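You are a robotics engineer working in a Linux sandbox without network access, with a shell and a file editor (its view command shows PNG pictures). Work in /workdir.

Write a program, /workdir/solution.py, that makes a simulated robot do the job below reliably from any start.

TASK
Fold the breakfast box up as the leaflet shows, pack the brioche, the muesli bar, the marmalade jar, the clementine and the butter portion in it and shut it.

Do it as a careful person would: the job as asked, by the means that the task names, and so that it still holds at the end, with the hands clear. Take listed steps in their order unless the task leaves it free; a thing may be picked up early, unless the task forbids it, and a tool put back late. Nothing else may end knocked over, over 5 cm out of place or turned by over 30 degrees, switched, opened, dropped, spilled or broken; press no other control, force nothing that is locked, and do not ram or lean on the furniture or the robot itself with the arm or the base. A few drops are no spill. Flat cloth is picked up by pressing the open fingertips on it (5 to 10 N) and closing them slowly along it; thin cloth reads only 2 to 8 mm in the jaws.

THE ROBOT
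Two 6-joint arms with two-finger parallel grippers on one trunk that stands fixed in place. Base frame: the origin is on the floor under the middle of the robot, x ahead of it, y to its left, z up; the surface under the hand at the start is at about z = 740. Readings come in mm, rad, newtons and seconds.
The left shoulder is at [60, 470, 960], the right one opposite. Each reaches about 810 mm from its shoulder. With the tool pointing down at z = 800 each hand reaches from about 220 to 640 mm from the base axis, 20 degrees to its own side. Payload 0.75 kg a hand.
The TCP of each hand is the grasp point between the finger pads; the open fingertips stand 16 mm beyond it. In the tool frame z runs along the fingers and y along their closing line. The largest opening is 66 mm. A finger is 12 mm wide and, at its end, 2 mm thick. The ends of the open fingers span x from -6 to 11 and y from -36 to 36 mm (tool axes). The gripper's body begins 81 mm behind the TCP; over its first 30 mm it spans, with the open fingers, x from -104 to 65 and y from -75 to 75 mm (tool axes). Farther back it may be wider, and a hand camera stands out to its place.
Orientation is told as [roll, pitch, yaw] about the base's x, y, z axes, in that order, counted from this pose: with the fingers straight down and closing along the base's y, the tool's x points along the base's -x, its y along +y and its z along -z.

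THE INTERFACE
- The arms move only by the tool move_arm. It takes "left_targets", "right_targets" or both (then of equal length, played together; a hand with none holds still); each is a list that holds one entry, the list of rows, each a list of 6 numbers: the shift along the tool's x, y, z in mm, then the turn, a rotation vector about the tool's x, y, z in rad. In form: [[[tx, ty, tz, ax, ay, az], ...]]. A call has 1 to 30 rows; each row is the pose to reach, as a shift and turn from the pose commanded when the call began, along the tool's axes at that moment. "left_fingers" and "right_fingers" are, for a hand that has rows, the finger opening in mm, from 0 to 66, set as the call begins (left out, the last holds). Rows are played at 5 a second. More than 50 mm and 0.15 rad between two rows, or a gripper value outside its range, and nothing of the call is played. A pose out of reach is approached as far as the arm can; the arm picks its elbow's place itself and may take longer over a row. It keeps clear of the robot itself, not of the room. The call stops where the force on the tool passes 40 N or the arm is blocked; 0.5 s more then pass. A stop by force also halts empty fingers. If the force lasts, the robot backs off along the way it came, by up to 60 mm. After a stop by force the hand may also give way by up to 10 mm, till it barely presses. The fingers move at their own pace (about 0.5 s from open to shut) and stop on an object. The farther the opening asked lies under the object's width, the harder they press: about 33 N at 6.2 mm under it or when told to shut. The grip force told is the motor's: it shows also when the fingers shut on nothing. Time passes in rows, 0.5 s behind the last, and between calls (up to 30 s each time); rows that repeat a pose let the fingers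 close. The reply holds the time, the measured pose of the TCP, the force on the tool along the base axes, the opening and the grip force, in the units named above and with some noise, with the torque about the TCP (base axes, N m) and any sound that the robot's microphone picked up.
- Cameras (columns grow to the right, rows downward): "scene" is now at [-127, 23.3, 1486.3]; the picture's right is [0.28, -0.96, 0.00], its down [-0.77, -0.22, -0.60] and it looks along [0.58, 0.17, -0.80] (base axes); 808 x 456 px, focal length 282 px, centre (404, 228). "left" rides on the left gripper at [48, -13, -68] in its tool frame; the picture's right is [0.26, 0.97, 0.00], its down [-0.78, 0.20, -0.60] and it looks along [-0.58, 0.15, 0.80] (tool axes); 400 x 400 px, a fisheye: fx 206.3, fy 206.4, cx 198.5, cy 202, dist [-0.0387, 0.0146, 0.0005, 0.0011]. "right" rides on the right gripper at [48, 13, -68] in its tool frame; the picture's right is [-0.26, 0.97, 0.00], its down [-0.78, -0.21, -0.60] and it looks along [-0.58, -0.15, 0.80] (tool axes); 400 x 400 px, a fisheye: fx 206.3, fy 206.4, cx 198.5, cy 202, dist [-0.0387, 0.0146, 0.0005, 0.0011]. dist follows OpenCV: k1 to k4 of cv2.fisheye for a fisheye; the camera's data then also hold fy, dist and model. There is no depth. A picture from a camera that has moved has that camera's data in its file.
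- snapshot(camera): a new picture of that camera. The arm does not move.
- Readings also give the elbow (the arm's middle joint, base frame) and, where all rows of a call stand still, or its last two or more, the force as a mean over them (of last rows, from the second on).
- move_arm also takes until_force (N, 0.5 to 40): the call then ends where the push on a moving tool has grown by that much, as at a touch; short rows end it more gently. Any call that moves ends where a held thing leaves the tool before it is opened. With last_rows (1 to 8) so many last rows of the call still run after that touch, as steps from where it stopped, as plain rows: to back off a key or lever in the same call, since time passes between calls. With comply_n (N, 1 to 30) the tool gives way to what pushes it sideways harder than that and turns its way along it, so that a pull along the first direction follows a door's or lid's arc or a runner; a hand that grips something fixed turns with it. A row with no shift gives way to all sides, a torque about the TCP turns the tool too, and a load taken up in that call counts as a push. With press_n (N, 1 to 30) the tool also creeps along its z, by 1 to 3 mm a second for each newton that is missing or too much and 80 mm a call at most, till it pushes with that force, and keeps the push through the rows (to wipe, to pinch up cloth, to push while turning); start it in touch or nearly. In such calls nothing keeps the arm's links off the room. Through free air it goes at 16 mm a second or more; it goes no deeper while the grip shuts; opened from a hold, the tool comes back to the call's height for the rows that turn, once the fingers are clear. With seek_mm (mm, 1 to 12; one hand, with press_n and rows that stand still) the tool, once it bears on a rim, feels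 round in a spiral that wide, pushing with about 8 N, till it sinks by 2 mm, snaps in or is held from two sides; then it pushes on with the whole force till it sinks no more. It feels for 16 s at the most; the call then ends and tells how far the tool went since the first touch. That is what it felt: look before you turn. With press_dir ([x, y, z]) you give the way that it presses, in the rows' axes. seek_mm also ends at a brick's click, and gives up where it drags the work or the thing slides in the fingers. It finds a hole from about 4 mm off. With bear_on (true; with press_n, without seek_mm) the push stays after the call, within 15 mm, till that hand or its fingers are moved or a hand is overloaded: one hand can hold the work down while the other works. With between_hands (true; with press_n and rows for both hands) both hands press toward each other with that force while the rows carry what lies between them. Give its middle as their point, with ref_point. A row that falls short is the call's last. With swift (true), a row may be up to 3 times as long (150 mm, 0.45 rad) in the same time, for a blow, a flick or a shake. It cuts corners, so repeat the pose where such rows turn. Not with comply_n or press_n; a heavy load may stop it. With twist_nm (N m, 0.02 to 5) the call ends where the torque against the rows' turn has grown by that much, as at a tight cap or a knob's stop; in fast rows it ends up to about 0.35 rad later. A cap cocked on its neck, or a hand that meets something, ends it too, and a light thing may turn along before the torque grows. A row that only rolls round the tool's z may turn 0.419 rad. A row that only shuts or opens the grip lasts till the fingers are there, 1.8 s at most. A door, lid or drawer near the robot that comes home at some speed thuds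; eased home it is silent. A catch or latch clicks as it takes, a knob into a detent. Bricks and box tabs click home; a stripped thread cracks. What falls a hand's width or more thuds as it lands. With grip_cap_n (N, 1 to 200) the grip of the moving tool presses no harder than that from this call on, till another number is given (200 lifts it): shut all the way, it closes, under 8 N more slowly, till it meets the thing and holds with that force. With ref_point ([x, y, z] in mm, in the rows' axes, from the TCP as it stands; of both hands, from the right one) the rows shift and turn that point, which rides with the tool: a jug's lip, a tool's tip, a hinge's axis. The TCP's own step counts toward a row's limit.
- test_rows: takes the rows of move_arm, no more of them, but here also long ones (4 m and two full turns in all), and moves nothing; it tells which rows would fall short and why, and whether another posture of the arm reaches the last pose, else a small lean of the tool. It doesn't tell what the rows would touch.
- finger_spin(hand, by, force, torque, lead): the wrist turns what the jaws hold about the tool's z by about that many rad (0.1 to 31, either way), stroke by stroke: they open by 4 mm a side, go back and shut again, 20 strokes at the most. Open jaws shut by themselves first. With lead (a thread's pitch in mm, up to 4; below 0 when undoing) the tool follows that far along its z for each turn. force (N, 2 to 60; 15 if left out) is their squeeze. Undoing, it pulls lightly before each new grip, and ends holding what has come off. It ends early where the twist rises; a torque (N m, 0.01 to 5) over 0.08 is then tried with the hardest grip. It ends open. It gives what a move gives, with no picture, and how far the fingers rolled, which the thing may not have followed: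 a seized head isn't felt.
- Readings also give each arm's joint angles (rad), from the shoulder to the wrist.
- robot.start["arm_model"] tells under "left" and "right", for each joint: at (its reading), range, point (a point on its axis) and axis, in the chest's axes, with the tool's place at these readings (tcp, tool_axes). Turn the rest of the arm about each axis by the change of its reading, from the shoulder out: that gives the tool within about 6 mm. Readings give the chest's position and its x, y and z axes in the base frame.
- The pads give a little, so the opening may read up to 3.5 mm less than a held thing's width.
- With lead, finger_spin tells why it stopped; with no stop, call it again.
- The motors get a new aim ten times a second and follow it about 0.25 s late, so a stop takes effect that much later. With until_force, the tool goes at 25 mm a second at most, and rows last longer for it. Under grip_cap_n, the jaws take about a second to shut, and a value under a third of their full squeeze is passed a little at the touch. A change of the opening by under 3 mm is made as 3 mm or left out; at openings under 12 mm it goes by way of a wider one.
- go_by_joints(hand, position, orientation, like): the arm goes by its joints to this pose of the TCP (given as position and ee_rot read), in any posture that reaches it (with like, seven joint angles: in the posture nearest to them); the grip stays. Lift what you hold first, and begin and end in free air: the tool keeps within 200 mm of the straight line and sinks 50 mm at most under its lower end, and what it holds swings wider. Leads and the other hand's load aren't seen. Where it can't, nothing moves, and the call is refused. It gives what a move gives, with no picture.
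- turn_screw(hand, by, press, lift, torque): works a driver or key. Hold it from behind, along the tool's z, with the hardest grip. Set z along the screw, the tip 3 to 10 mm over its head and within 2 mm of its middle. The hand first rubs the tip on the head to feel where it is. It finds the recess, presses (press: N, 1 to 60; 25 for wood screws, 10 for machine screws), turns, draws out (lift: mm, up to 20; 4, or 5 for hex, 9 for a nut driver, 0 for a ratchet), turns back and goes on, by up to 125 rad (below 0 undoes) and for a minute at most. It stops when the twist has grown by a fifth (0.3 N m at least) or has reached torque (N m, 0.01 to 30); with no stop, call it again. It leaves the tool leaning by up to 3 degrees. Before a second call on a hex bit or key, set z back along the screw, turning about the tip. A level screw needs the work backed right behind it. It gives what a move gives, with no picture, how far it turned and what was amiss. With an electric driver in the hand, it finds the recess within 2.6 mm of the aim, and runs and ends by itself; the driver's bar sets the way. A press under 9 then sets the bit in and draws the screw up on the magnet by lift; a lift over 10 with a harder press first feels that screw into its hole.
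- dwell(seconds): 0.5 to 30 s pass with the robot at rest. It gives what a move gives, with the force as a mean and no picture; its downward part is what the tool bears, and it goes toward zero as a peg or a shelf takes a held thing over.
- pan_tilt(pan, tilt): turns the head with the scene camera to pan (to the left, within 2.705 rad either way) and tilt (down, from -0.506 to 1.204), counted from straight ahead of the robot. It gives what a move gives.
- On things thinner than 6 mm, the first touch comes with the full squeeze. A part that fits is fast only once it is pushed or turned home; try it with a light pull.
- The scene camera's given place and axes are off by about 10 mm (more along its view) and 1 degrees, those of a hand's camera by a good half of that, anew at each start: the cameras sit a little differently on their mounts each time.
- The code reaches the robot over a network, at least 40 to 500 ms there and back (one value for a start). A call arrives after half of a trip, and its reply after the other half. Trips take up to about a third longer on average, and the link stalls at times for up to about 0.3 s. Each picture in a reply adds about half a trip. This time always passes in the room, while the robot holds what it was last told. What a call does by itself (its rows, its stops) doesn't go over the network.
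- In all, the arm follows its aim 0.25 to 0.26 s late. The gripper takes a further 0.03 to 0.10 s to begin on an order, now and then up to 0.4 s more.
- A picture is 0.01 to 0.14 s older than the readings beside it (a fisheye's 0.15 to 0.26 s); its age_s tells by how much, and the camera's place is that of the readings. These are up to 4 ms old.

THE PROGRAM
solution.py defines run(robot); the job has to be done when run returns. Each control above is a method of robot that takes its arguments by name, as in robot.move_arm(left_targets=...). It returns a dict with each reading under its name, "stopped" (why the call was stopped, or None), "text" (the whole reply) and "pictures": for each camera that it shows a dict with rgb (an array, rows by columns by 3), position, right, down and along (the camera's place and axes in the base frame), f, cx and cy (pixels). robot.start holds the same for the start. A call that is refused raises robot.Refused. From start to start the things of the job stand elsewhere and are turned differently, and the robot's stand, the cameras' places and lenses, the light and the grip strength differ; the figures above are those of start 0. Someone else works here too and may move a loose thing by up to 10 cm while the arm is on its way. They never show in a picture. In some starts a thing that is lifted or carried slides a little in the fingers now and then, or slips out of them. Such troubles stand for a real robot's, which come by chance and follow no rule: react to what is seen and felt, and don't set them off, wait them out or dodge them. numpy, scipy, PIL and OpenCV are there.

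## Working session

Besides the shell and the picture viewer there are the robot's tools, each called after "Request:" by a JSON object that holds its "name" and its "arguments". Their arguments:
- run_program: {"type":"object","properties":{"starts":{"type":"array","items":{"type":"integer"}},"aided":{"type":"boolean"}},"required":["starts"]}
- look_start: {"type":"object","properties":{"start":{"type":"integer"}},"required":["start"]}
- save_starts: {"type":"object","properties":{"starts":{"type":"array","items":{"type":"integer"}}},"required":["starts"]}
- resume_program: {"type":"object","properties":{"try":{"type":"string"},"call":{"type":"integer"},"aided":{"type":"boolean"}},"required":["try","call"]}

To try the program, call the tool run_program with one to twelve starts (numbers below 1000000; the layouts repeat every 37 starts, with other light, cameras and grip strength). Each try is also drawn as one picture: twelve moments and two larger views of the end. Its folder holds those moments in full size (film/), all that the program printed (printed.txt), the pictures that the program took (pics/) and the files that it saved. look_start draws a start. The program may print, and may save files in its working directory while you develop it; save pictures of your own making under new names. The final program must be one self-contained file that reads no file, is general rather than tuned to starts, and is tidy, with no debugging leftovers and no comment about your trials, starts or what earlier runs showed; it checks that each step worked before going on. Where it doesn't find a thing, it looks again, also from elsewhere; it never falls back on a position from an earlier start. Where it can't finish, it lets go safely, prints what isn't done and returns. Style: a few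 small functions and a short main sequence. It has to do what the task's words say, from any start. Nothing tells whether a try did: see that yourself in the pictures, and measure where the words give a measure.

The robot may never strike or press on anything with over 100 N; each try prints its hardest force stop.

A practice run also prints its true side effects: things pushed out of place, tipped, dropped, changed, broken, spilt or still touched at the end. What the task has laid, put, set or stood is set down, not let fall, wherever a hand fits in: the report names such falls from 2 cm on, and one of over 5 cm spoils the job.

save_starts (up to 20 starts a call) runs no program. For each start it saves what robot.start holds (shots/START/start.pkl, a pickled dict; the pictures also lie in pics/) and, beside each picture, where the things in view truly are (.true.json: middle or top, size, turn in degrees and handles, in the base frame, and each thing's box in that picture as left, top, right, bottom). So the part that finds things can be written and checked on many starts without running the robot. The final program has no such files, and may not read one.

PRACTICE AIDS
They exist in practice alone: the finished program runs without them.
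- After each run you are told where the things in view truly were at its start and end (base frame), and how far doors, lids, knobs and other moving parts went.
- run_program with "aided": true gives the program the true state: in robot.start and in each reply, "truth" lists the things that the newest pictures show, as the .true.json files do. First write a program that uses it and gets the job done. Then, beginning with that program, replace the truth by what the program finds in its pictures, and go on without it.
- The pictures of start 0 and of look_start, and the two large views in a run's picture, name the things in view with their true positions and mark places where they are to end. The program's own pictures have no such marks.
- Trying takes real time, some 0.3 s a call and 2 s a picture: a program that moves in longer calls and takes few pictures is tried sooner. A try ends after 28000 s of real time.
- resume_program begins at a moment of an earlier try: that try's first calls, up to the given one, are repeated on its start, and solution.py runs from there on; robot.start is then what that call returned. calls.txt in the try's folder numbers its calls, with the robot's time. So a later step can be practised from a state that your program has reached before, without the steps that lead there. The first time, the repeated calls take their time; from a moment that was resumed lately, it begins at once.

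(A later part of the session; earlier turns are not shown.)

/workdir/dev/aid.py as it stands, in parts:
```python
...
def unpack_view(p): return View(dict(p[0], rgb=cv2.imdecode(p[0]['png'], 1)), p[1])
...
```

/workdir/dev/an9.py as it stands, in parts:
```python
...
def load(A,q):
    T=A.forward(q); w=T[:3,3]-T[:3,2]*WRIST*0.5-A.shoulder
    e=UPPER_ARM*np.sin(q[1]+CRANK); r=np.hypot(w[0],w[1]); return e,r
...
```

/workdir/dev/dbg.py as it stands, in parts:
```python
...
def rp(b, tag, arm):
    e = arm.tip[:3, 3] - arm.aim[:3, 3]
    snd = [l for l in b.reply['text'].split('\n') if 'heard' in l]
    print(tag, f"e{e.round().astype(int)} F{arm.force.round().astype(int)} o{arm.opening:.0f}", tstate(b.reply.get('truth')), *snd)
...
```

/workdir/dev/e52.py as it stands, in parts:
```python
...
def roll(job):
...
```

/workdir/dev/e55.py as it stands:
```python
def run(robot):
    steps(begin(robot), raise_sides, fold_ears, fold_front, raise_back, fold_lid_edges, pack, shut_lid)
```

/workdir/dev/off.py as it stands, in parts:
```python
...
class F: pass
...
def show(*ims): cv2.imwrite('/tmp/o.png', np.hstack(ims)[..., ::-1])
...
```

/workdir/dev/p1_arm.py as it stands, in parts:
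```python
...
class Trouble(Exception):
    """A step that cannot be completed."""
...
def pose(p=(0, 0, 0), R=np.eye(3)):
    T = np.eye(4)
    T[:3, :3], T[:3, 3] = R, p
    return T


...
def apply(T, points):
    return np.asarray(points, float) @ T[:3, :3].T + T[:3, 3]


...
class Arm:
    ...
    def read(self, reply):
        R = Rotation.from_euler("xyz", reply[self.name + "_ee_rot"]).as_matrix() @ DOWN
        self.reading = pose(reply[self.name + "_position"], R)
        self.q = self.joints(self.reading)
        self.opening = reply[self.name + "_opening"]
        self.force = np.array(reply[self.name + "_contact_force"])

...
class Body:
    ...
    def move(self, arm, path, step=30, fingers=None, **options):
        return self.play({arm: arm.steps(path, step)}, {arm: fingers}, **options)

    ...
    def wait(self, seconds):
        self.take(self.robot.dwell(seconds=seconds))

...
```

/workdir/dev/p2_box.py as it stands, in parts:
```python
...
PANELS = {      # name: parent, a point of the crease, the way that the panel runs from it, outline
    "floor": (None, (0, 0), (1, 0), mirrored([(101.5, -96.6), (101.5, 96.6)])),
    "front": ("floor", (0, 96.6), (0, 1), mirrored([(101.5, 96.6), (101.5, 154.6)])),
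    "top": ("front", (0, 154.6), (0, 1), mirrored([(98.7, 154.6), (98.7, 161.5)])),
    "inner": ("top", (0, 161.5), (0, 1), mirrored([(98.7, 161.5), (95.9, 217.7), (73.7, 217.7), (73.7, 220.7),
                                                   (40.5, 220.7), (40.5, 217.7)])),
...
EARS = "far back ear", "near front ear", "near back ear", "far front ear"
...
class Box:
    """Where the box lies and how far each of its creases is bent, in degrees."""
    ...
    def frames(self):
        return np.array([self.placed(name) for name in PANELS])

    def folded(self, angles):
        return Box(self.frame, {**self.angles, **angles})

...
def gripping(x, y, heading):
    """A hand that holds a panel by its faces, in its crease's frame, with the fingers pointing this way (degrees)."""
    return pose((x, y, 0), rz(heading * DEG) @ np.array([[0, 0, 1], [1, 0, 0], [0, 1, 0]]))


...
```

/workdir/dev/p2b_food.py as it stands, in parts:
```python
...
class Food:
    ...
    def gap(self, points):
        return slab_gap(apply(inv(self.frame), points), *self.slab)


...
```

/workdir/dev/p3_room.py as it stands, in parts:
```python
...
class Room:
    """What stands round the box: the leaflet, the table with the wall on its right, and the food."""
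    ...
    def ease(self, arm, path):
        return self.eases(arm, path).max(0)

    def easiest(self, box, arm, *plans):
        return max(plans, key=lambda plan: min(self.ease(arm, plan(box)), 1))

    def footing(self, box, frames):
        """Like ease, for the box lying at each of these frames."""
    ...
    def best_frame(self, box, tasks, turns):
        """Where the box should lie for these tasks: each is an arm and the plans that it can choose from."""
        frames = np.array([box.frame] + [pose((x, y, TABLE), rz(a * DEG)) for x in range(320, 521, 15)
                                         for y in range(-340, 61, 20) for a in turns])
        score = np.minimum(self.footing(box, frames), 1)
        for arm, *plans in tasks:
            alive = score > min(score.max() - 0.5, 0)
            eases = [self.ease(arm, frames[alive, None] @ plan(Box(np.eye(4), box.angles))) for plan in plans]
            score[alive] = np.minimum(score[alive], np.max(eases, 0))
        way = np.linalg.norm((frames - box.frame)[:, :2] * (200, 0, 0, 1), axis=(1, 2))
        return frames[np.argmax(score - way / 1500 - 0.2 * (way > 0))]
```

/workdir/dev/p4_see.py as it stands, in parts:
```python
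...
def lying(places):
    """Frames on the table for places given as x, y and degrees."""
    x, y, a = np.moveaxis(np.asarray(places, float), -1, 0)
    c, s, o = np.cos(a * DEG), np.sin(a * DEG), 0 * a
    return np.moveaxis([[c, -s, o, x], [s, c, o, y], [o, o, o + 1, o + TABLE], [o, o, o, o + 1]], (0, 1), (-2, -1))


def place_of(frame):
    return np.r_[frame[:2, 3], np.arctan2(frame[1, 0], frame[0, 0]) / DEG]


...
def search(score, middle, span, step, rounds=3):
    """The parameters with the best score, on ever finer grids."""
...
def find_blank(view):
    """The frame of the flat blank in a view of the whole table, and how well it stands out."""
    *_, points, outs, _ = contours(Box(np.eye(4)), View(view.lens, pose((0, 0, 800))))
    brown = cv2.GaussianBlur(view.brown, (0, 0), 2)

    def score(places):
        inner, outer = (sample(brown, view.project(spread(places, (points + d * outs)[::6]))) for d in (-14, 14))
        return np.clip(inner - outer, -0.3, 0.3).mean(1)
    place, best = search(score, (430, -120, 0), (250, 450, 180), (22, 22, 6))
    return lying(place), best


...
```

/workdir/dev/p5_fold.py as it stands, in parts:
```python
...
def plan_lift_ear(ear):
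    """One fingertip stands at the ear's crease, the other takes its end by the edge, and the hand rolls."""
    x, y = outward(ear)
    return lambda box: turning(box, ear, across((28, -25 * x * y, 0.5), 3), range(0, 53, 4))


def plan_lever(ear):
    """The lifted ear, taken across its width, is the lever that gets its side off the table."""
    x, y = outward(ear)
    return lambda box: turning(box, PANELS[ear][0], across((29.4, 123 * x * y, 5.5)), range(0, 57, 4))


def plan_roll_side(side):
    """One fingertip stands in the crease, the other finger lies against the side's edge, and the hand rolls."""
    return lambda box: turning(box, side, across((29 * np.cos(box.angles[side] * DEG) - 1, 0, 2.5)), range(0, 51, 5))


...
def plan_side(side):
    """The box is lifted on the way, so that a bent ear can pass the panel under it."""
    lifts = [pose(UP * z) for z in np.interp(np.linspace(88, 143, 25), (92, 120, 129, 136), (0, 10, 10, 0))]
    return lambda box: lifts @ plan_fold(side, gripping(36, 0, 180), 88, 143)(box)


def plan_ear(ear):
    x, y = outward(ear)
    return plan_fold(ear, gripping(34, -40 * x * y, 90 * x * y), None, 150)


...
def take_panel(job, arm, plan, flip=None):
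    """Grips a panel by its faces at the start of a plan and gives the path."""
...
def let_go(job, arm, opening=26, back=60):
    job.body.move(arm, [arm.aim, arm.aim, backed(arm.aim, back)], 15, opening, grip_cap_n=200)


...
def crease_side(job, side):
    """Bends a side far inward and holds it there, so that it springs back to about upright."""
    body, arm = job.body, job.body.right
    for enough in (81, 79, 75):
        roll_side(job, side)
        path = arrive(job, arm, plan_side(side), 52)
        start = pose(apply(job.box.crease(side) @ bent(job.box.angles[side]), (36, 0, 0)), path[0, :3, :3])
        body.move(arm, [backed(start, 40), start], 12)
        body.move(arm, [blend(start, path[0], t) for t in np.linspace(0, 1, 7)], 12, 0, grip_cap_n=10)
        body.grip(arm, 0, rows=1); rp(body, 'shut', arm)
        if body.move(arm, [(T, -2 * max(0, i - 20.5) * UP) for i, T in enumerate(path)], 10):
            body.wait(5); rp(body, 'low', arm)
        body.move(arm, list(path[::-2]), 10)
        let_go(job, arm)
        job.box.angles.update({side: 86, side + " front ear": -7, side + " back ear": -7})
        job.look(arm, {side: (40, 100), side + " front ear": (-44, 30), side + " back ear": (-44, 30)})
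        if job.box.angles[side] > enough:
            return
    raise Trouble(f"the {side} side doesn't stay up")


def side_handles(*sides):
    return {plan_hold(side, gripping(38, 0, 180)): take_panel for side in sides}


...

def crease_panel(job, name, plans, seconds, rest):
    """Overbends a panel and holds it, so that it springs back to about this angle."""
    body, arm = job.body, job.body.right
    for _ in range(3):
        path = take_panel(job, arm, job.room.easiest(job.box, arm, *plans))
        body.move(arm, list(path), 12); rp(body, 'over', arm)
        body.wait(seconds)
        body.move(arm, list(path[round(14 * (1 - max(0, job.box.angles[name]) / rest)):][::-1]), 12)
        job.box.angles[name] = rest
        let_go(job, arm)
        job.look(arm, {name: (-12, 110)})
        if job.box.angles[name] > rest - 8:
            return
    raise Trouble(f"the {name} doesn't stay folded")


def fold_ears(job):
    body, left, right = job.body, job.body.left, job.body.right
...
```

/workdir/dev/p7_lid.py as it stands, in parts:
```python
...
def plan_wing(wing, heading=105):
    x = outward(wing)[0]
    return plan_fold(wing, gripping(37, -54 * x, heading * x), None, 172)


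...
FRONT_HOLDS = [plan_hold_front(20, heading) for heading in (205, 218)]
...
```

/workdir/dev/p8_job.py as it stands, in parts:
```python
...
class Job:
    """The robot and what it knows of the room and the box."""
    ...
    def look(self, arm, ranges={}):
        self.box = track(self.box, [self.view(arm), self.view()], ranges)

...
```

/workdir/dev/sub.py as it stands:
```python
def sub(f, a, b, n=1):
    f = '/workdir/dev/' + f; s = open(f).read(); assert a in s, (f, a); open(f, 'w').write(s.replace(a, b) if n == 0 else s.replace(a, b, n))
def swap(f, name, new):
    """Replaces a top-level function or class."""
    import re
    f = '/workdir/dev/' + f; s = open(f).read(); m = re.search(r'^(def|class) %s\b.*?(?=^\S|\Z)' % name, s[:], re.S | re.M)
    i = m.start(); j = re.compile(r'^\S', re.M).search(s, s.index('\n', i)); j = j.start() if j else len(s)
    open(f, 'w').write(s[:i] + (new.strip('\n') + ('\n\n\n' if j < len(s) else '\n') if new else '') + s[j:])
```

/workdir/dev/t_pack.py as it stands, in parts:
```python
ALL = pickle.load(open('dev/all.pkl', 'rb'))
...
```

```bash
cd /workdir && ./sec 109_start9 pack zz 140 | sed -E 's/box\[[0-9, -]*\] -?[0-9]+//' | grep -vE '^  look' | awk '/brioche|brio|!!|Troub/{p=2} p>0{print; p--}' | head -40; grep -B1 '!!' runs/109_start9/log.txt | cut -c1-120 | head
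```

```text
  !! right hand out of reach, approached as far as the arm can: row 28 (row 28: joint 2 at its end (1 is at the shoulder); short by 8.0 mm a
  !! right hand out of reach, approached as far as the arm can: row 3 (row 3: joint 2 at its end (1 is at the shoulder); short by 6.0 mm and
  !! right hand out of reach, approached as far as the arm can: row 23 (row 23: the arm is stretched; short by 22.0 mm and 0.035 rad)
  !! right hand out of reach, approached as far as the arm can: row 8 (row 8: joint 2 at its end (1 is at the shoulder); short by 8.0 mm and
  !! right hand out of reach, approached as far as the arm can: row 24 (row 24: joint 2 at its end (1 is at the shoulder); short by 24.0 mm 
  !! right hand out of reach, approached as far as the arm can: row 9 (row 9: joint 2 at its end (1 is at the shoulder); short by 6.0 mm and
  !! right hand out of reach, approached as far as the arm can: row 24 (row 24: joint 2 at its end (1 is at the shoulder); short by 23.0 mm 
  !! right hand out of reach, approached as far as the arm can: row 7 (row 7: joint 2 at its end (1 is at the shoulder); short by 8.0 mm and
  !! right hand out of reach, approached as far as the arm can: row 24 (row 24: joint 2 at its end (1 is at the shoulder); short by 12.0 mm 
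  !! right hand out of reach, approached as far as the arm can: row 4 (row 4: joint 2 at its end (1 is at the shoulder); short by 6.0 mm and
  !! right hand out of reach, approached as far as the arm can: row 24 (row 24: joint 2 at its end (1 is at the shoulder); short by 13.0 mm 
  !! right hand out of reach, approached as far as the arm can: row 4 (row 4: joint 2 at its end (1 is at the shoulder); short by 7.0 mm and
  !! stopped in row 3 (right hand): at 40 N
  !! left hand out of reach, approached as far as the arm can: row 7 (row 7: the arm would meet the other arm; short by 11.0 mm and 0.017 ra
  !! left hand out of reach, approached as far as the arm can: row 1 (row 1: the arm would meet the other arm; short by 8.0 mm and 0.017 rad
  !! left hand out of reach, approached as far as the arm can: row 21 (row 21: the arm would meet the other arm; short by 27.0 mm and 0.052 
  !! left hand out of reach, approached as far as the arm can: row 1 (row 1: the arm would meet the other arm; short by 8.0 mm and 0.017 rad
  !! right hand out of reach, approached as far as the arm can: row 2 (row 2: joint 2 at its end (1 is at the shoulder); short by 12.0 mm an
  !! right hand out of reach, approached as far as the arm can: row 7 (row 7: joint 2 at its end (1 is at the shoulder); short by 7.0 mm and
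  !! right hand out of reach, approached as far as the arm can: row 24 (row 24: joint 2 at its end (1 is at the shoulder); short by 23.0 mm 
  !! right hand out of reach, approached as far as the arm can: row 5 (row 5: joint 2 at its end (1 is at the shoulder); short by 7.0 mm and
  food 625 brio H 0.39 [-2.6  1.9 -0.9]
brioche right -1.33 [340.  40.   0.] tilt 38
  !! right hand out of reach, approached as far as the arm can: row 25 (row 25: joint 2 at its end (1 is at the shoulder); short by 21.0 mm 
  !! right hand out of reach, approached as far as the arm can: row 1 (row 1: joint 2 at its end (1 is at the shoulder); short by 5.0 mm and
  !! stopped in row 4 (right hand): at 40 N
  food 637 brio H 0.41 [-3.1 -0.  -0.9]
brioche right -1.34 [280.  60. -90.] tilt 0
  food 643 brio H 0.40 [-2.6  2.4 -1.7]
brioche right -1.27 [340.  40.   0.] tilt 38
  food 649 brio H 0.40 [-2.6  0.9 -0.2]
brioche right -1.34 [280.  60. -90.] tilt 0
  !! right hand out of reach, approached as far as the arm can: row 25 (row 25: joint 2 at its end (1 is at the shoulder); short by 21.0 mm 
  !! right hand out of reach, approached as far as the arm can: row 3 (row 3: joint 2 at its end (1 is at the shoulder); short by 6.0 mm and
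  food 660 brio H 0.40 [-2.6  0.9 -0.2]
brioche right -1.34 [280.  60. -90.] tilt 0
  food 666 brio H 0.40 [-2.6  0.9 -0.9]
brioche right -1.34 [280.  60. -90.] tilt 0
  food 672 brio H 0.39 [-2.6  1.4 -0.9]
brioche right -1.34 [280.  60. -90.] tilt 0
set hand[ 1.  0. -6.] box[-11.  -1.  12.] yaw-1 tilt1 g4.1 e[-1 -2  0] F[0 1 6] o33 box[378, -145, 741] 7 t0 
  !! right hand out of reach, approached as far as the arm can: row 28 (row 28: joint 2 at its end (1 is at the shoulder
  !! right hand out of reach, approached as far as the arm can: row 3 (row 3: joint 2 at its end (1 is at the shoulder);
  !! right hand out of reach, approached as far as the arm can: row 23 (row 23: the arm is stretched; short by 22.0 mm a
  !! right hand out of reach, approached as far as the arm can: row 8 (row 8: joint 2 at its end (1 is at the shoulder);
  !! right hand out of reach, approached as far as the arm can: row 24 (row 24: joint 2 at its end (1 is at the shoulder
  !! right hand out of reach, approached as far as the arm can: row 9 (row 9: joint 2 at its end (1 is at the shoulder);
  !! right hand out of reach, approached as far as the arm can: row 24 (row 24: joint 2 at its end (1 is at the shoulder
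  !! right hand out of reach, approached as far as the arm can: row 7 (row 7: joint 2 at its end (1 is at the shoulder);
  !! right hand out of reach, approached as far as the arm can: row 24 (row 24: joint 2 at its end (1 is at the shoulder
```

```bash
cd /workdir && ./sec 109_start9 pack zz 100 | sed -E 's/box\[[0-9, -]*\] -?[0-9]+//' | grep -E '^(frame|brioche|mues|clem|marm|butt|  food.* brio)' | head -14; ./sec 109_start5 raise_back shut_lid 110 | grep -E 'top=|front=' | head -8; cat > /tmp/t.py <<'EOF'
d = pickle.load(open('runs/109_start9/log.pkl', 'rb')); print([place_of(F).round() for F in d['room']])
e = [e for e in d['flog'] if 'dist' not in e['view'][0]]; print([x['n'] for x in e])
show(*[cv2.resize(np.asarray(unpack_view(e[i]['view']).lens['rgb'])[60:400, 230:630], None, fx=1.6, fy=1.6) for i in (1, -1)])
EOF
OMP_NUM_THREADS=1 python dev/off.py /tmp/t.py
```

```text
frame [ 380. -140.    7.] foot 1.2 [1.3, 3.3] 0s
frame [ 378. -143.    7.] foot 1.2 [1.4, 3.3] 0s
clementine right 3.07 [329. -98.   7.] tilt 0
marmalade jar right 2.86 [413. -90.   7.] tilt 36
butter portion right 2.81 [ 446. -172.  -83.] tilt 36
muesli bar left 1.20 [280.  60.  60.] tilt 0
muesli bar right 3.03 [ 371. -142.    7.] tilt 0
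  food 625 brio H 0.39 [-2.6  1.9 -0.9]
brioche right -1.33 [340.  40.   0.] tilt 38
  food 637 brio H 0.41 [-3.1 -0.  -0.9]
brioche right -1.34 [280.  60. -90.] tilt 0
  food 643 brio H 0.40 [-2.6  2.4 -1.7]
brioche right -1.27 [340.  40.   0.] tilt 38
  food 649 brio H 0.40 [-2.6  0.9 -0.2]
  look 394 box[452, -161] -8 top=80 inner=100 
tipped e[2 3 4] F[-5 -2 22] o10 box[438, -271, 838] -7 t85 inner=103 top=78 back=85 farBE=89 
  look 408 box[450, -162] -8 top=74 inner=105 farBE=83 
  look 480 box[458, -151] -8 top=72 
  look 487 box[426, -201] -7 top=69 inner=109 
[array([ 551., -314.,    1.]), array([ 117., -906.,    1.])]
[36, 493, 509, 525, 541, 553, 570, 575, 580, 585, 590, 595, 600, 606, 611, 617, 622, 628, 633, 640, 646, 652, 657, 663, 669]
```

View /tmp/o.png

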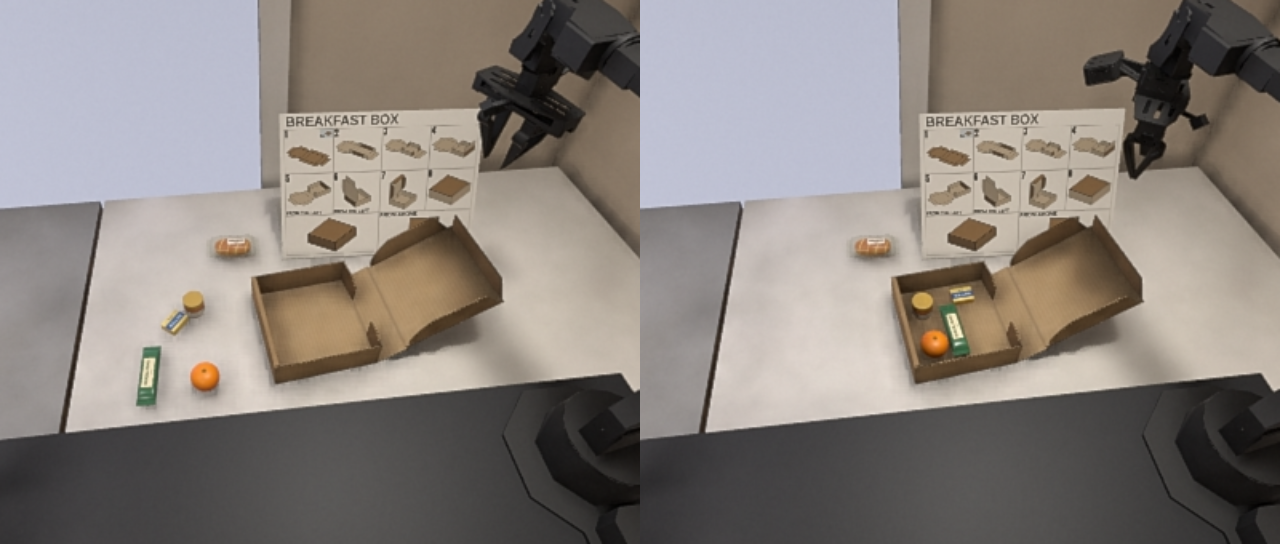

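```bash
cd /workdir && head -20 dev/t_pack.py; cat > dev/t_zone.py <<'EOF'
rooms = pickle.load(open('dev/rooms.pkl', 'rb')); ALL = pickle.load(open('dev/all.pkl', 'rb'))
print(type(rooms), type(ALL), list(rooms)[:3] if isinstance(rooms, dict) else rooms[0], list(ALL[0])[:3] if isinstance(ALL[0], dict) else ALL[0][0])
EOF
OMP_NUM_THREADS=1 python dev/off.py dev/t_zone.py
```

```text
ALL = pickle.load(open('dev/all.pkl', 'rb'))
import os
if not os.path.exists('dev/rooms.pkl'):
    pickle.dump([(find_leaflet(v), find_table(v)) for v in (View(pickle.load(open(f'shots/{n}/start.pkl', 'rb'))['pictures']['scene']) for n in range(37))], open('dev/rooms.pkl', 'wb'))
RM = pickle.load(open('dev/rooms.pkl', 'rb')); Room.best_frame = _best
for n in eval(os.environ.get('N', 'range(37)')):
    rb = F(); rb.start = s; job = Job(rb); job.room = Room(*RM[n]) if n not in (21, 24, 25, 26, 31, 32) else Room(lying((720, -250, 0)), lying((200, -750, 0))); T = ALL[n]; t0 = time.time()
    job.box = Box(lying((425, -150, -5)), dict.fromkeys(PANELS, 90)).folded({'back': 30, 'lid': 0})
    for f in job.room.food: f.frame = lying((*T[f.name]['centre'][:2], T[f.name]['yaw']))
    job.box.frame = job.room.best_frame(job.box, [(job.body.right, plan_corners)], range(-42, 29, 7)); o = []
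    for i in range(12):
        if not job.room.loose: break
        plans = {food: plan_transfer(job, food, job.body.arms) for food in job.room.loose}
        food = max(plans, key=lambda food: plans[food][0] - tray_gap(job.box, food.frame[:3, 3]) / 1000); sc, arm, hand, w, tg = plans[food]
        o.append('%s%s%.1f/%d' % (food.name[:2], arm.name[0].upper(), sc, np.arccos(-hand[2, 2]) / DEG))
        if sc < .1: arm = min(job.body.arms, key=lambda a: np.linalg.norm(food.frame[:3, 3] - a.shoulder)); food.frame = pose(-70 * unit((food.frame[:3, 3] - arm.shoulder) * (1, 1, 0))) @ food.frame; o[-1] += '!RAKE'
        else: food.frame, food.packed = tg, sc > 2
    print(n, place_of(job.box.frame).round().astype(int), *o, '%.0fs' % (time.time() - t0), flush=True)
<class 'list'> <class 'dict'> (array([[   1. ,    0.2,   -0. ,  604.4],
       [  -0.2,    1. ,   -0. , -232.2],
       [  -0. ,   -0. ,    1. ,  740. ],
       [  -0. ,   -0. ,   -0. ,    1. ]]), array([[   1. ,    0. ,   -0. ,  152.8],
       [  -0. ,    1. ,   -0. , -879.6],
       [  -0. ,   -0. ,    1. ,  740. ],
       [  -0. ,   -0. ,   -0. ,    1. ]])) ['breakfast box', 'brioche', 'breakfast box inside']
```

```bash
cd /workdir && cat > dev/t_zone.py <<'EOF'
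import os
RM = pickle.load(open('dev/rooms.pkl', 'rb')); ALL = pickle.load(open('dev/all.pkl', 'rb')); Room.best_frame = _best
def mkjob(n):
    rb = F(); rb.start = s; job = Job(rb); T = ALL[n]
    job.room = Room(*RM[n]) if n not in (21, 24, 25, 26, 31, 32) else Room(lying((720, -250, 0)), lying((200, -750, 0)))
    for f in job.room.food: f.frame = lying((*T[f.name]['centre'][:2], T[f.name]['yaw']))
    b = T['breakfast box']; job.box = Box(lying((*b['centre'][:2], b['yaw'] % 360 - 180)))
    return job
def stages(job):
    L, R = job.body.arms; A = job.box.angles; TU = range(-42, 29, 7)
    yield [(R, *map(plan_lift_ear, EARS)), (R, plan_slide)], place_of(job.box.frame)[2:]
    ear = max(EARS, key=lambda ear: min(1, job.room.ease(R, plan_lift_ear(ear)(job.box)))); side = PANELS[ear][0]; A[ear] = 25
    yield [(R, plan_roll_side(side)), (R, plan_side(side)), (R, plan_lever(ear))], TU
    A[ear] = -5; A[side] = 85; second = 'far' if side == 'near' else 'near'; ears = [e for e in EARS if second in e]
    yield [(R, *map(plan_lift_ear, ears)), (R, *map(plan_lever, ears)), (R, plan_roll_side(second)), (R, plan_side(second)), (R, *side_handles(side))], TU
    A[second] = 85
    yield [(L, plan_pin)] + [(R, plan_ear(e)) for e in EARS], TU
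    A.update(dict.fromkeys(EARS, 87))
    yield [(L, plan_plough), (R, plan_steady), (R, plan_press)], TU
    A.update(front=90, top=90, inner=90)
    yield [(L, *FRONT_HOLDS), (R, plan_tip_back)] + [(R, lambda box, plan=plan: plan(box.folded({"back": 30}))) for plan in (plan_wing("far wing"), plan_wing("near wing"), plan_flap)], TU
if 'Z' in os.environ:
  for n in eval(os.environ.get('N', 'range(37)')):
    job = mkjob(n); foods = job.room.food; job.room.food = []; o = []; hit = set()
    for tasks, turns in stages(job):
        job.box.frame = job.room.best_frame(job.box, tasks, turns)
        e = min([job.room.footing(job.box, job.box.frame[None])[0]] + [max(job.room.ease(a, p(job.box)) for p in ps) for a, *ps in tasks])
        P = np.concatenate([np.linspace(P, np.roll(P, 1, 0), 6).reshape(-1, 3) for P in map(job.box.outline, PANELS)])
        hit |= {f.name[:2] for f in foods if f.gap(P).min() < 10}
        o.append('%d,%d,%d:%.1f' % (*place_of(job.box.frame).round(), e))
    print(n, 'edge', apply(job.room.table, (250, 1220, 0))[1].round(), *o[3:], '| min early', min(float(x.split(':')[1]) for x in o[:3]), len(hit), flush=True)
EOF
export OMP_NUM_THREADS=1; (Z=1 N='range(0,19)' python dev/off.py dev/t_zone.py > /tmp/a &  Z=1 N='range(19,37)' python dev/off.py dev/t_zone.py > /tmp/b; wait); cat /tmp/a /tmp/b
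```

```text
0 edge 336.0 395,-240,0:1.2 440,-180,-21:0.8 410,-160,0:0.4 | min early 1.0 2
1 edge 423.0 410,-260,0:1.2 440,-200,-21:0.6 425,-120,0:0.8 | min early 1.0 0
2 edge 378.0 395,-240,0:1.2 440,-180,-21:0.8 425,-120,0:0.8 | min early 1.0 1
3 edge 331.0 410,-300,0:1.0 440,-180,-21:0.8 455,-160,-7:0.7 | min early 1.0 3
4 edge 445.0 410,-280,0:1.3 440,-180,-21:0.8 425,-120,0:0.8 | min early 1.0 0
5 edge 238.0 425,-280,0:1.1 440,-180,-21:0.8 425,-120,0:0.8 | min early 1.0 3
6 edge 260.0 380,-340,0:0.5 425,-160,-14:0.4 440,-160,-21:-2.6 | min early 0.2 4
7 edge 335.0 410,-280,0:1.3 440,-180,-21:0.8 425,-120,0:0.8 | min early 1.0 0
8 edge 254.0 395,-240,0:1.2 440,-180,-21:0.8 425,-120,0:0.8 | min early 0.8 2
9 edge 344.0 380,-320,0:0.3 335,-340,14:-2.0 335,-200,7:-1.0 | min early 0.1 2
10 edge 349.0 380,-320,0:0.7 410,-140,-7:0.1 395,-100,0:-0.3 | min early 0.1 2
11 edge 448.0 335,-240,14:-2.1 350,-320,21:-2.7 335,-140,0:-2.6 | min early -1.8 2
12 edge 515.0 395,-240,0:1.2 440,-180,-21:0.8 380,-60,7:0.6 | min early 1.0 0
13 edge 378.0 410,-280,0:1.3 440,-180,-21:0.8 425,-120,0:0.8 | min early 1.0 0
14 edge 274.0 425,-280,0:1.1 440,-180,-21:0.8 455,-160,-7:0.7 | min early 1.0 3
15 edge 351.0 410,-300,7:1.0 395,-160,7:0.4 410,-160,0:0.4 | min early 1.1 1
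16 edge 495.0 320,-20,0:-1.6 365,-120,-7:-0.7 380,-100,0:-0.8 | min early -3.4 1
17 edge 416.0 395,-240,0:1.2 440,-180,-21:0.8 455,-140,-7:0.5 | min early 1.1 0
18 edge 291.0 395,-240,-7:0.6 440,-180,-21:0.8 440,-200,-14:-1.5 | min early 0.8 3
19 edge 379.0 410,-280,0:1.3 440,-180,-21:0.5 425,-120,0:0.8 | min early 0.9 1
20 edge 319.0 410,-280,0:1.3 440,-180,-21:0.8 425,-120,0:0.8 | min early 1.0 2
21 edge 470.0 410,-280,0:1.3 440,-180,-21:0.8 380,-80,7:0.7 | min early 1.0 0
22 edge 277.0 410,-300,0:1.0 440,-180,-21:0.8 425,-120,0:0.8 | min early 1.0 2
23 edge 403.0 410,-260,-7:0.7 425,-160,-21:0.4 425,-140,-7:-0.5 | min early 0.9 1
24 edge 470.0 410,-260,0:1.2 440,-180,-21:0.8 380,-80,7:0.7 | min early 1.0 0
25 edge 470.0 395,-260,0:0.8 440,-180,-21:0.8 380,-80,7:0.7 | min early 1.1 0
26 edge 470.0 410,-260,0:1.2 440,-180,-21:0.8 380,-80,7:0.7 | min early 0.9 0
27 edge 416.0 335,-220,-28:-2.9 365,-220,-21:-1.2 320,0,-7:-7.7 | min early -0.2 1
28 edge 404.0 395,-240,0:1.2 440,-180,-21:0.8 425,-120,0:0.8 | min early 1.1 0
29 edge 345.0 410,-260,0:1.2 440,-180,-21:0.8 425,-120,0:0.8 | min early 0.9 0
30 edge 255.0 410,-300,0:1.0 440,-180,-21:0.8 425,-120,0:0.8 | min early 1.0 4
31 edge 470.0 395,-260,0:0.8 440,-180,-21:0.8 380,-80,7:0.7 | min early 1.0 0
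32 edge 470.0 410,-260,0:1.2 440,-180,-21:0.8 380,-80,7:0.7 | min early 1.1 1
33 edge 430.0 335,-340,14:-2.1 335,-320,14:-2.0 320,-140,-7:-4.7 | min early -1.8 4
34 edge 411.0 395,-320,28:-1.4 395,-320,28:-1.5 320,-160,14:-0.3 | min early -2.1 0
35 edge 374.0 395,-260,0:0.8 440,-180,-21:0.6 425,-120,0:0.8 | min early 1.1 0
36 edge 182.0 425,-280,0:1.1 440,-180,-21:0.7 425,-120,0:0.8 | min early 1.0 3
```

```bash
cd /workdir && cat > /tmp/t.py <<'EOF'
import glob
RM = pickle.load(open('dev/rooms.pkl', 'rb')); ALL = pickle.load(open('dev/all.pkl', 'rb')); real = {}
for f in sorted(glob.glob('runs/09[0-9]*/log.pkl') + glob.glob('runs/1*/log.pkl')):
    try: d = pickle.load(open(f, 'rb'))
    except Exception: continue
    if 'survey' in d: real[int(f.split('start')[1].split('/')[0]) % 37] = d['room']
for n in range(37):
    t = ALL[n].get('leaflet'); L_, T_ = real.get(n, RM[n])
    if t: Lt = lying((*t['centre'][:2], t['yaw'] + 90)) @ pose((-96, 0, 0))
    print(n, 'R' if n in real else ' ', place_of(Lt).round() if t else None, *([place_of(L_).round()] if not t or np.abs(place_of(Lt) - place_of(L_)).max() > 25 else []), place_of(T_).round())
    RM[n] = (Lt if t else L_, T_)
pickle.dump(RM, open('dev/rooms.pkl', 'wb'))
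EOF
OMP_NUM_THREADS=1 python dev/off.py /tmp/t.py | paste - - | column -t -s$'\t'
```

```text
bash: column: command not found
```

```bash
cd /workdir && OMP_NUM_THREADS=1 python dev/off.py /tmp/t.py | tr -d '.' | tr -s ' ' | paste - - 
```

```text
0 R None [ 600 -223 2] [ 162 -848 -0]	1 R None [673 -79 15] [ 311 -808 6]
2 R None [ 698 -197 -1] [ 155 -831 -4]	3 R None [ 667 -250 -2] [ 204 -883 -1]
4 R None [ 680 -272 15] [ 236 -792 1]	5 R None [ 622 -337 0] [ 174 -943 -2]
6 R None [ 569 -374 7] [ 43 -890 -5]	7 R None [ 713 -261 0] [ 336 -867 6]
8 R None [ 642 -274 3] [ 113 -918 -5]	9 R None [ 551 -314 1] [ 117 -906 1]
10 R None [ 533 -354 11] [ 66 -875 -2]	11 R None [ 627 -143 -2] [ 223 -763 5]
12 R None [ 613 -154 3] [ 170 -740 2]	13 None [ 696 -208 3] [ 56 -825 -3]
14 [ 642 -248 -9] [ 162 -939 -2]	15 None [ 560 -192 8] [ 200 -887 5]
16 None [496 -50 1] [ 274 -741 5]	17 None [ 607 -212 -6] [ 164 -796 -2]
18 None [ 549 -370 -9] [ 83 -911 -4]	19 None [ 616 -314 7] [ 264 -852 3]
20 None [ 764 -206 1] [ 206 -906 1]	21 None [433 46 16] [ 177 -847 -2]
22 R None [ 638 -312 -4] [ 213 -950 2]	23 None [ 573 -219 -8] [ 38 -775 -7]
24 None [720 -28 11] [ 304 -550 -10]	25 None [444 -8 -8] [ 24 -834 -4]
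26 R None [ 698 -126 17] [ 279 -732 4]	27 None [ 536 -154 -30] [ 64 -803 -0]
28 None [ 702 -150 7] [ 130 -825 2]	29 R None [ 656 -159 0] [ 245 -866 4]
30 None [ 678 -268 -5] [ 51 -936 -6]	31 None [460 312 -28] [ 279 -727 2]
32 None [480 10 -24] [ 266 -892 8]	33 None [ 467 -241 3] [ 270 -810 6]
34 None [ 451 -121 17] [ 34 -808 -0]	35 None [ 638 -294 8] [ 145 -859 4]
36 R None [ 658 -459 1] [ 174 -1007 -4]	
```

```bash
cd /workdir && export OMP_NUM_THREADS=1; (Z=1 N='[0,5,6,8,9]' python dev/off.py dev/t_zone.py > /tmp/a &  Z=1 N='[10,11,12,36]' python dev/off.py dev/t_zone.py > /tmp/b; wait); cat /tmp/a /tmp/b; grep -h ^frame runs/109_start9/log.txt runs/104_start6/log.txt | awk '!s[$2 $3]++' | cut -c1-90
```

```text
0 edge 370.0 395,-240,0:1.2 395,-160,7:0.4 425,-120,0:0.8 | min early 1.1 2
5 edge 266.0 425,-280,0:1.1 440,-180,-21:0.8 425,-120,0:0.8 | min early 0.9 3
6 edge 301.0 395,-280,0:0.9 425,-180,-21:0.4 410,-160,0:0.3 | min early 0.9 4
8 edge 274.0 395,-240,0:1.2 440,-180,-21:0.8 425,-120,0:0.8 | min early 0.8 2
9 edge 319.0 380,-220,0:0.7 425,-160,-14:0.1 425,-140,-7:-0.5 | min early 0.2 2
10 edge 334.0 365,-140,-42:-2.4 365,-140,-42:-0.8 395,-100,-14:-3.1 | min early -0.2 3
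11 edge 475.0 410,-260,0:1.2 440,-180,-21:0.8 380,-80,7:0.7 | min early 0.9 0
12 edge 488.0 395,-240,0:1.2 410,-140,7:0.4 380,-80,7:0.7 | min early 1.0 0
36 edge 190.0 425,-280,0:1.1 440,-180,-21:0.8 425,-120,0:0.8 | min early 1.0 3
frame [ 320. -240.  -29.] foot 1.1 [2.3, 1.4] 0s
frame [ 323. -240.  -30.] foot 1.0 [2.3, 1.5] 0s
frame [ 395. -200.  -21.] foot 0.1 [0.2, 0.4, 0.4, 1.8, 1.0] 0s
frame [ 397. -200.  -21.] foot 0.1 [0.2, 0.4, 0.5, 2.0, 0.9] 1s
frame [ 410. -260.   -7.] foot 0.7 [0.9, 2.0, 1.2] 0s
frame [ 407. -259.   -8.] foot 0.8 [0.7, 2.1, 1.2] 0s
frame [ 425. -160.  -14.] foot 0.1 [1.7, 0.4, 0.9, 2.6] 0s
frame [ 424. -162.  -14.] foot -0.0 [1.7, 0.4, 1.0, 2.2] 0s
frame [ 426. -141.   -7.] foot -0.1 [1.6, 1.5, 0.0, -0.5, 3.0, 2.5] 1s
frame [380. -60.   0.] foot 0.5 [3.2, 0.2, -0.0, -0.8, 2.8, 1.7] 1s
frame [380. -62.   0.] foot 0.5 [3.1, 0.4, -0.0, -0.8, 2.8, 1.8] 1s
frame [ 380. -140.    7.] foot 1.2 [1.3, 3.3] 0s
frame [ 378. -143.    7.] foot 1.2 [1.4, 3.3] 0s
frame [ 319. -258.  -35.] foot 1.0 [2.7, 3.2, 1.3] 0s
frame [ 411. -336.   -1.] foot 1.0 [1.0, 0.7] 1s
frame [ 409. -342.   -1.] foot 1.2 [0.9, 2.2, 0.9] 1s
frame [ 394. -341.    6.] foot 1.1 [1.0, 2.0, 0.7, 1.5, 1.5, 2.1] 1s
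```

```bash
cd /workdir && python - <<'EOF'
import sys; sys.path.insert(0, 'dev')
from sub import *
sub('p3_room.py', '''            alive = score > min(score.max() - 0.5, 0)
            eases = [self.ease(arm, frames[alive, None] @ plan(Box(np.eye(4), box.angles))) for plan in plans]
            score[alive] = np.minimum(score[alive], np.max(eases, 0))
''', '''            frames, score = (values[score > min(score.max() - 1, -0.7)] for values in (frames, score))
            eases = [self.ease(arm, frames[:, None] @ plan(Box(np.eye(4), box.angles))) for plan in plans]
            score = np.minimum(score, np.max(eases, 0))
''')
sub('p4_see.py', "search(score, (430, -120, 0), (250, 450, 180), (22, 22, 6))", "search(score, (430, -120, 0), (250, 450, 78), (22, 22, 6))")
f = 'p5_fold.py'
sub(f, "np.linspace(88, 143, 25), (92", "np.linspace(88, 145, 25), (92")
sub(f, "gripping(36, 0, 180), 88, 143)(box)", "gripping(36, 0, 180), 88, 145)(box)")
sub(f, "max(0, i - 20.5)", "max(0, i - 20)")
sub(f, '''job.look(arm, {side: (40, 100), side + " front ear": (-44, 30), side + " back ear": (-44, 30)})''', '''job.look(arm, {side: (40, 100)})''')
sub(f, '''side + " front ear": -7, side + " back ear": -7''', '''side + " front ear": -5, side + " back ear": -5''')
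swap(f, 'crease_panel', '''def crease_panel(job, name, plans, seconds, rest):
    """Overbends a panel and holds it, so that it springs back to about this angle."""
    body, arm = job.body, job.body.right
    for _ in range(3):
        path = take_panel(job, arm, job.room.easiest(job.box, arm, *plans))
        held = body.move(arm, list(path), 12); rp(body, 'over', arm)
        if held:
            body.wait(seconds)
            body.move(arm, list(path[round(14 * (1 - max(0, job.box.angles[name]) / rest)):][::-1]), 12)
            held = arm.opening > 1.0
        job.box.angles[name] = rest
        let_go(job, arm)
        if held:
            return
        job.look(arm, {name: (-12, 92)})
    raise Trouble(f"the {name} doesn't stay folded")
''')
EOF
./mk dev/e55.py; cat > /tmp/t.py <<'EOF'
exec(open('dev/t_zone.py').read())
for n in eval(os.environ['N']):
    job = mkjob(n); job.room.food = []
    for k, (tasks, turns) in enumerate(stages(job)):
        t = time.time(); job.box.frame = job.room.best_frame(job.box, tasks, turns); t = time.time() - t
        def ev(tasks, F): B = Box(F, job.box.angles); return np.array([job.room.footing(B, F[None])[0]] + [max(job.room.ease(a, p(B)) for p in ps) for a, *ps in tasks])
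        print(n, k, place_of(job.box.frame).round(), ev(tasks, job.box.frame), '%.0fs' % t)
        if k in (3, 5):
            for tk in tasks[1:]:
                F_ = job.room.best_frame(job.box, [tasks[0], tk], turns); print('      ', place_of(F_).round(), ev([tasks[0], tk], F_))
EOF
export OMP_NUM_THREADS=1; (N='[9]' python dev/off.py /tmp/t.py > /tmp/a &  N='[10]' python dev/off.py /tmp/t.py > /tmp/b; wait); cat /tmp/a /tmp/b
```

```text
9 0 [ 320. -240.  -30.] [1.2 2.3 1.4] 0s
9 1 [ 320. -240.  -30.] [1.2 2.8 1.6 1.4] 0s
9 2 [ 395. -200.  -21.] [0.2 0.2 0.4 0.4 1.8 1.4] 0s
9 3 [ 380. -220.    0.] [1.2 2.4 1.9 0.7 0.7 1.2] 0s
       [ 380. -220.    0.] [1.2 2.4 1.9]
       [ 380. -220.   -7.] [2.8 1.9 1.1]
       [ 410. -200.   -7.] [1.  1.8 1. ]
       [ 380. -220.    0.] [1.2 2.4 1.2]
9 4 [ 425. -160.  -14.] [0.1 1.6 0.4 0.9] 0s
9 5 [ 425. -160.   -7.] [ 0.   1.1  1.9  0.1 -0.5  3. ] 0s
       [ 410. -160.   -7.] [1.  1.3 2.2]
       [ 410. -160.   -7.] [1.  1.3 1.1]
       [ 365. -180.    7.] [-0.2  0.1  0.2]
       [ 410. -160.   -7.] [1.  1.3 3. ]
10 0 [ 320. -100.  -15.] [1.5 1.  2.1] 0s
10 1 [ 320. -100.  -15.] [1.5 1.  1.6 1.8] 0s
10 2 [ 365. -140.  -42.] [-0.2 -0.2 -0.1  0.5  1.5  1.5] 0s
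10 3 [ 365. -200.    0.] [ 1.4  2.6  1.2  0.2  0.2 -0.1] 0s
       [ 365. -200.    0.] [1.4 2.6 1.2]
       [ 365. -180.  -14.] [1.2 1.9 1.2]
       [ 380. -220.    0.] [0.7 2.4 0.7]
       [ 335. -200.    0.] [2.9 2.5 1.3]
10 4 [ 365. -200.    0.] [ 1.4 -0.1 -0.7  2.6] 0s
10 5 [ 350. -180.    7.] [ 0.5  0.3  2.9  0.2 -0.4  2.5] 0s
       [ 350. -160.    0.] [1.9 1.4 3.1]
       [ 350. -160.    0.] [1.9 1.4 2.3]
       [ 350. -180.    7.] [ 0.5  0.3 -0.4]
       [ 350. -160.    0.] [1.9 1.4 2.5]
```

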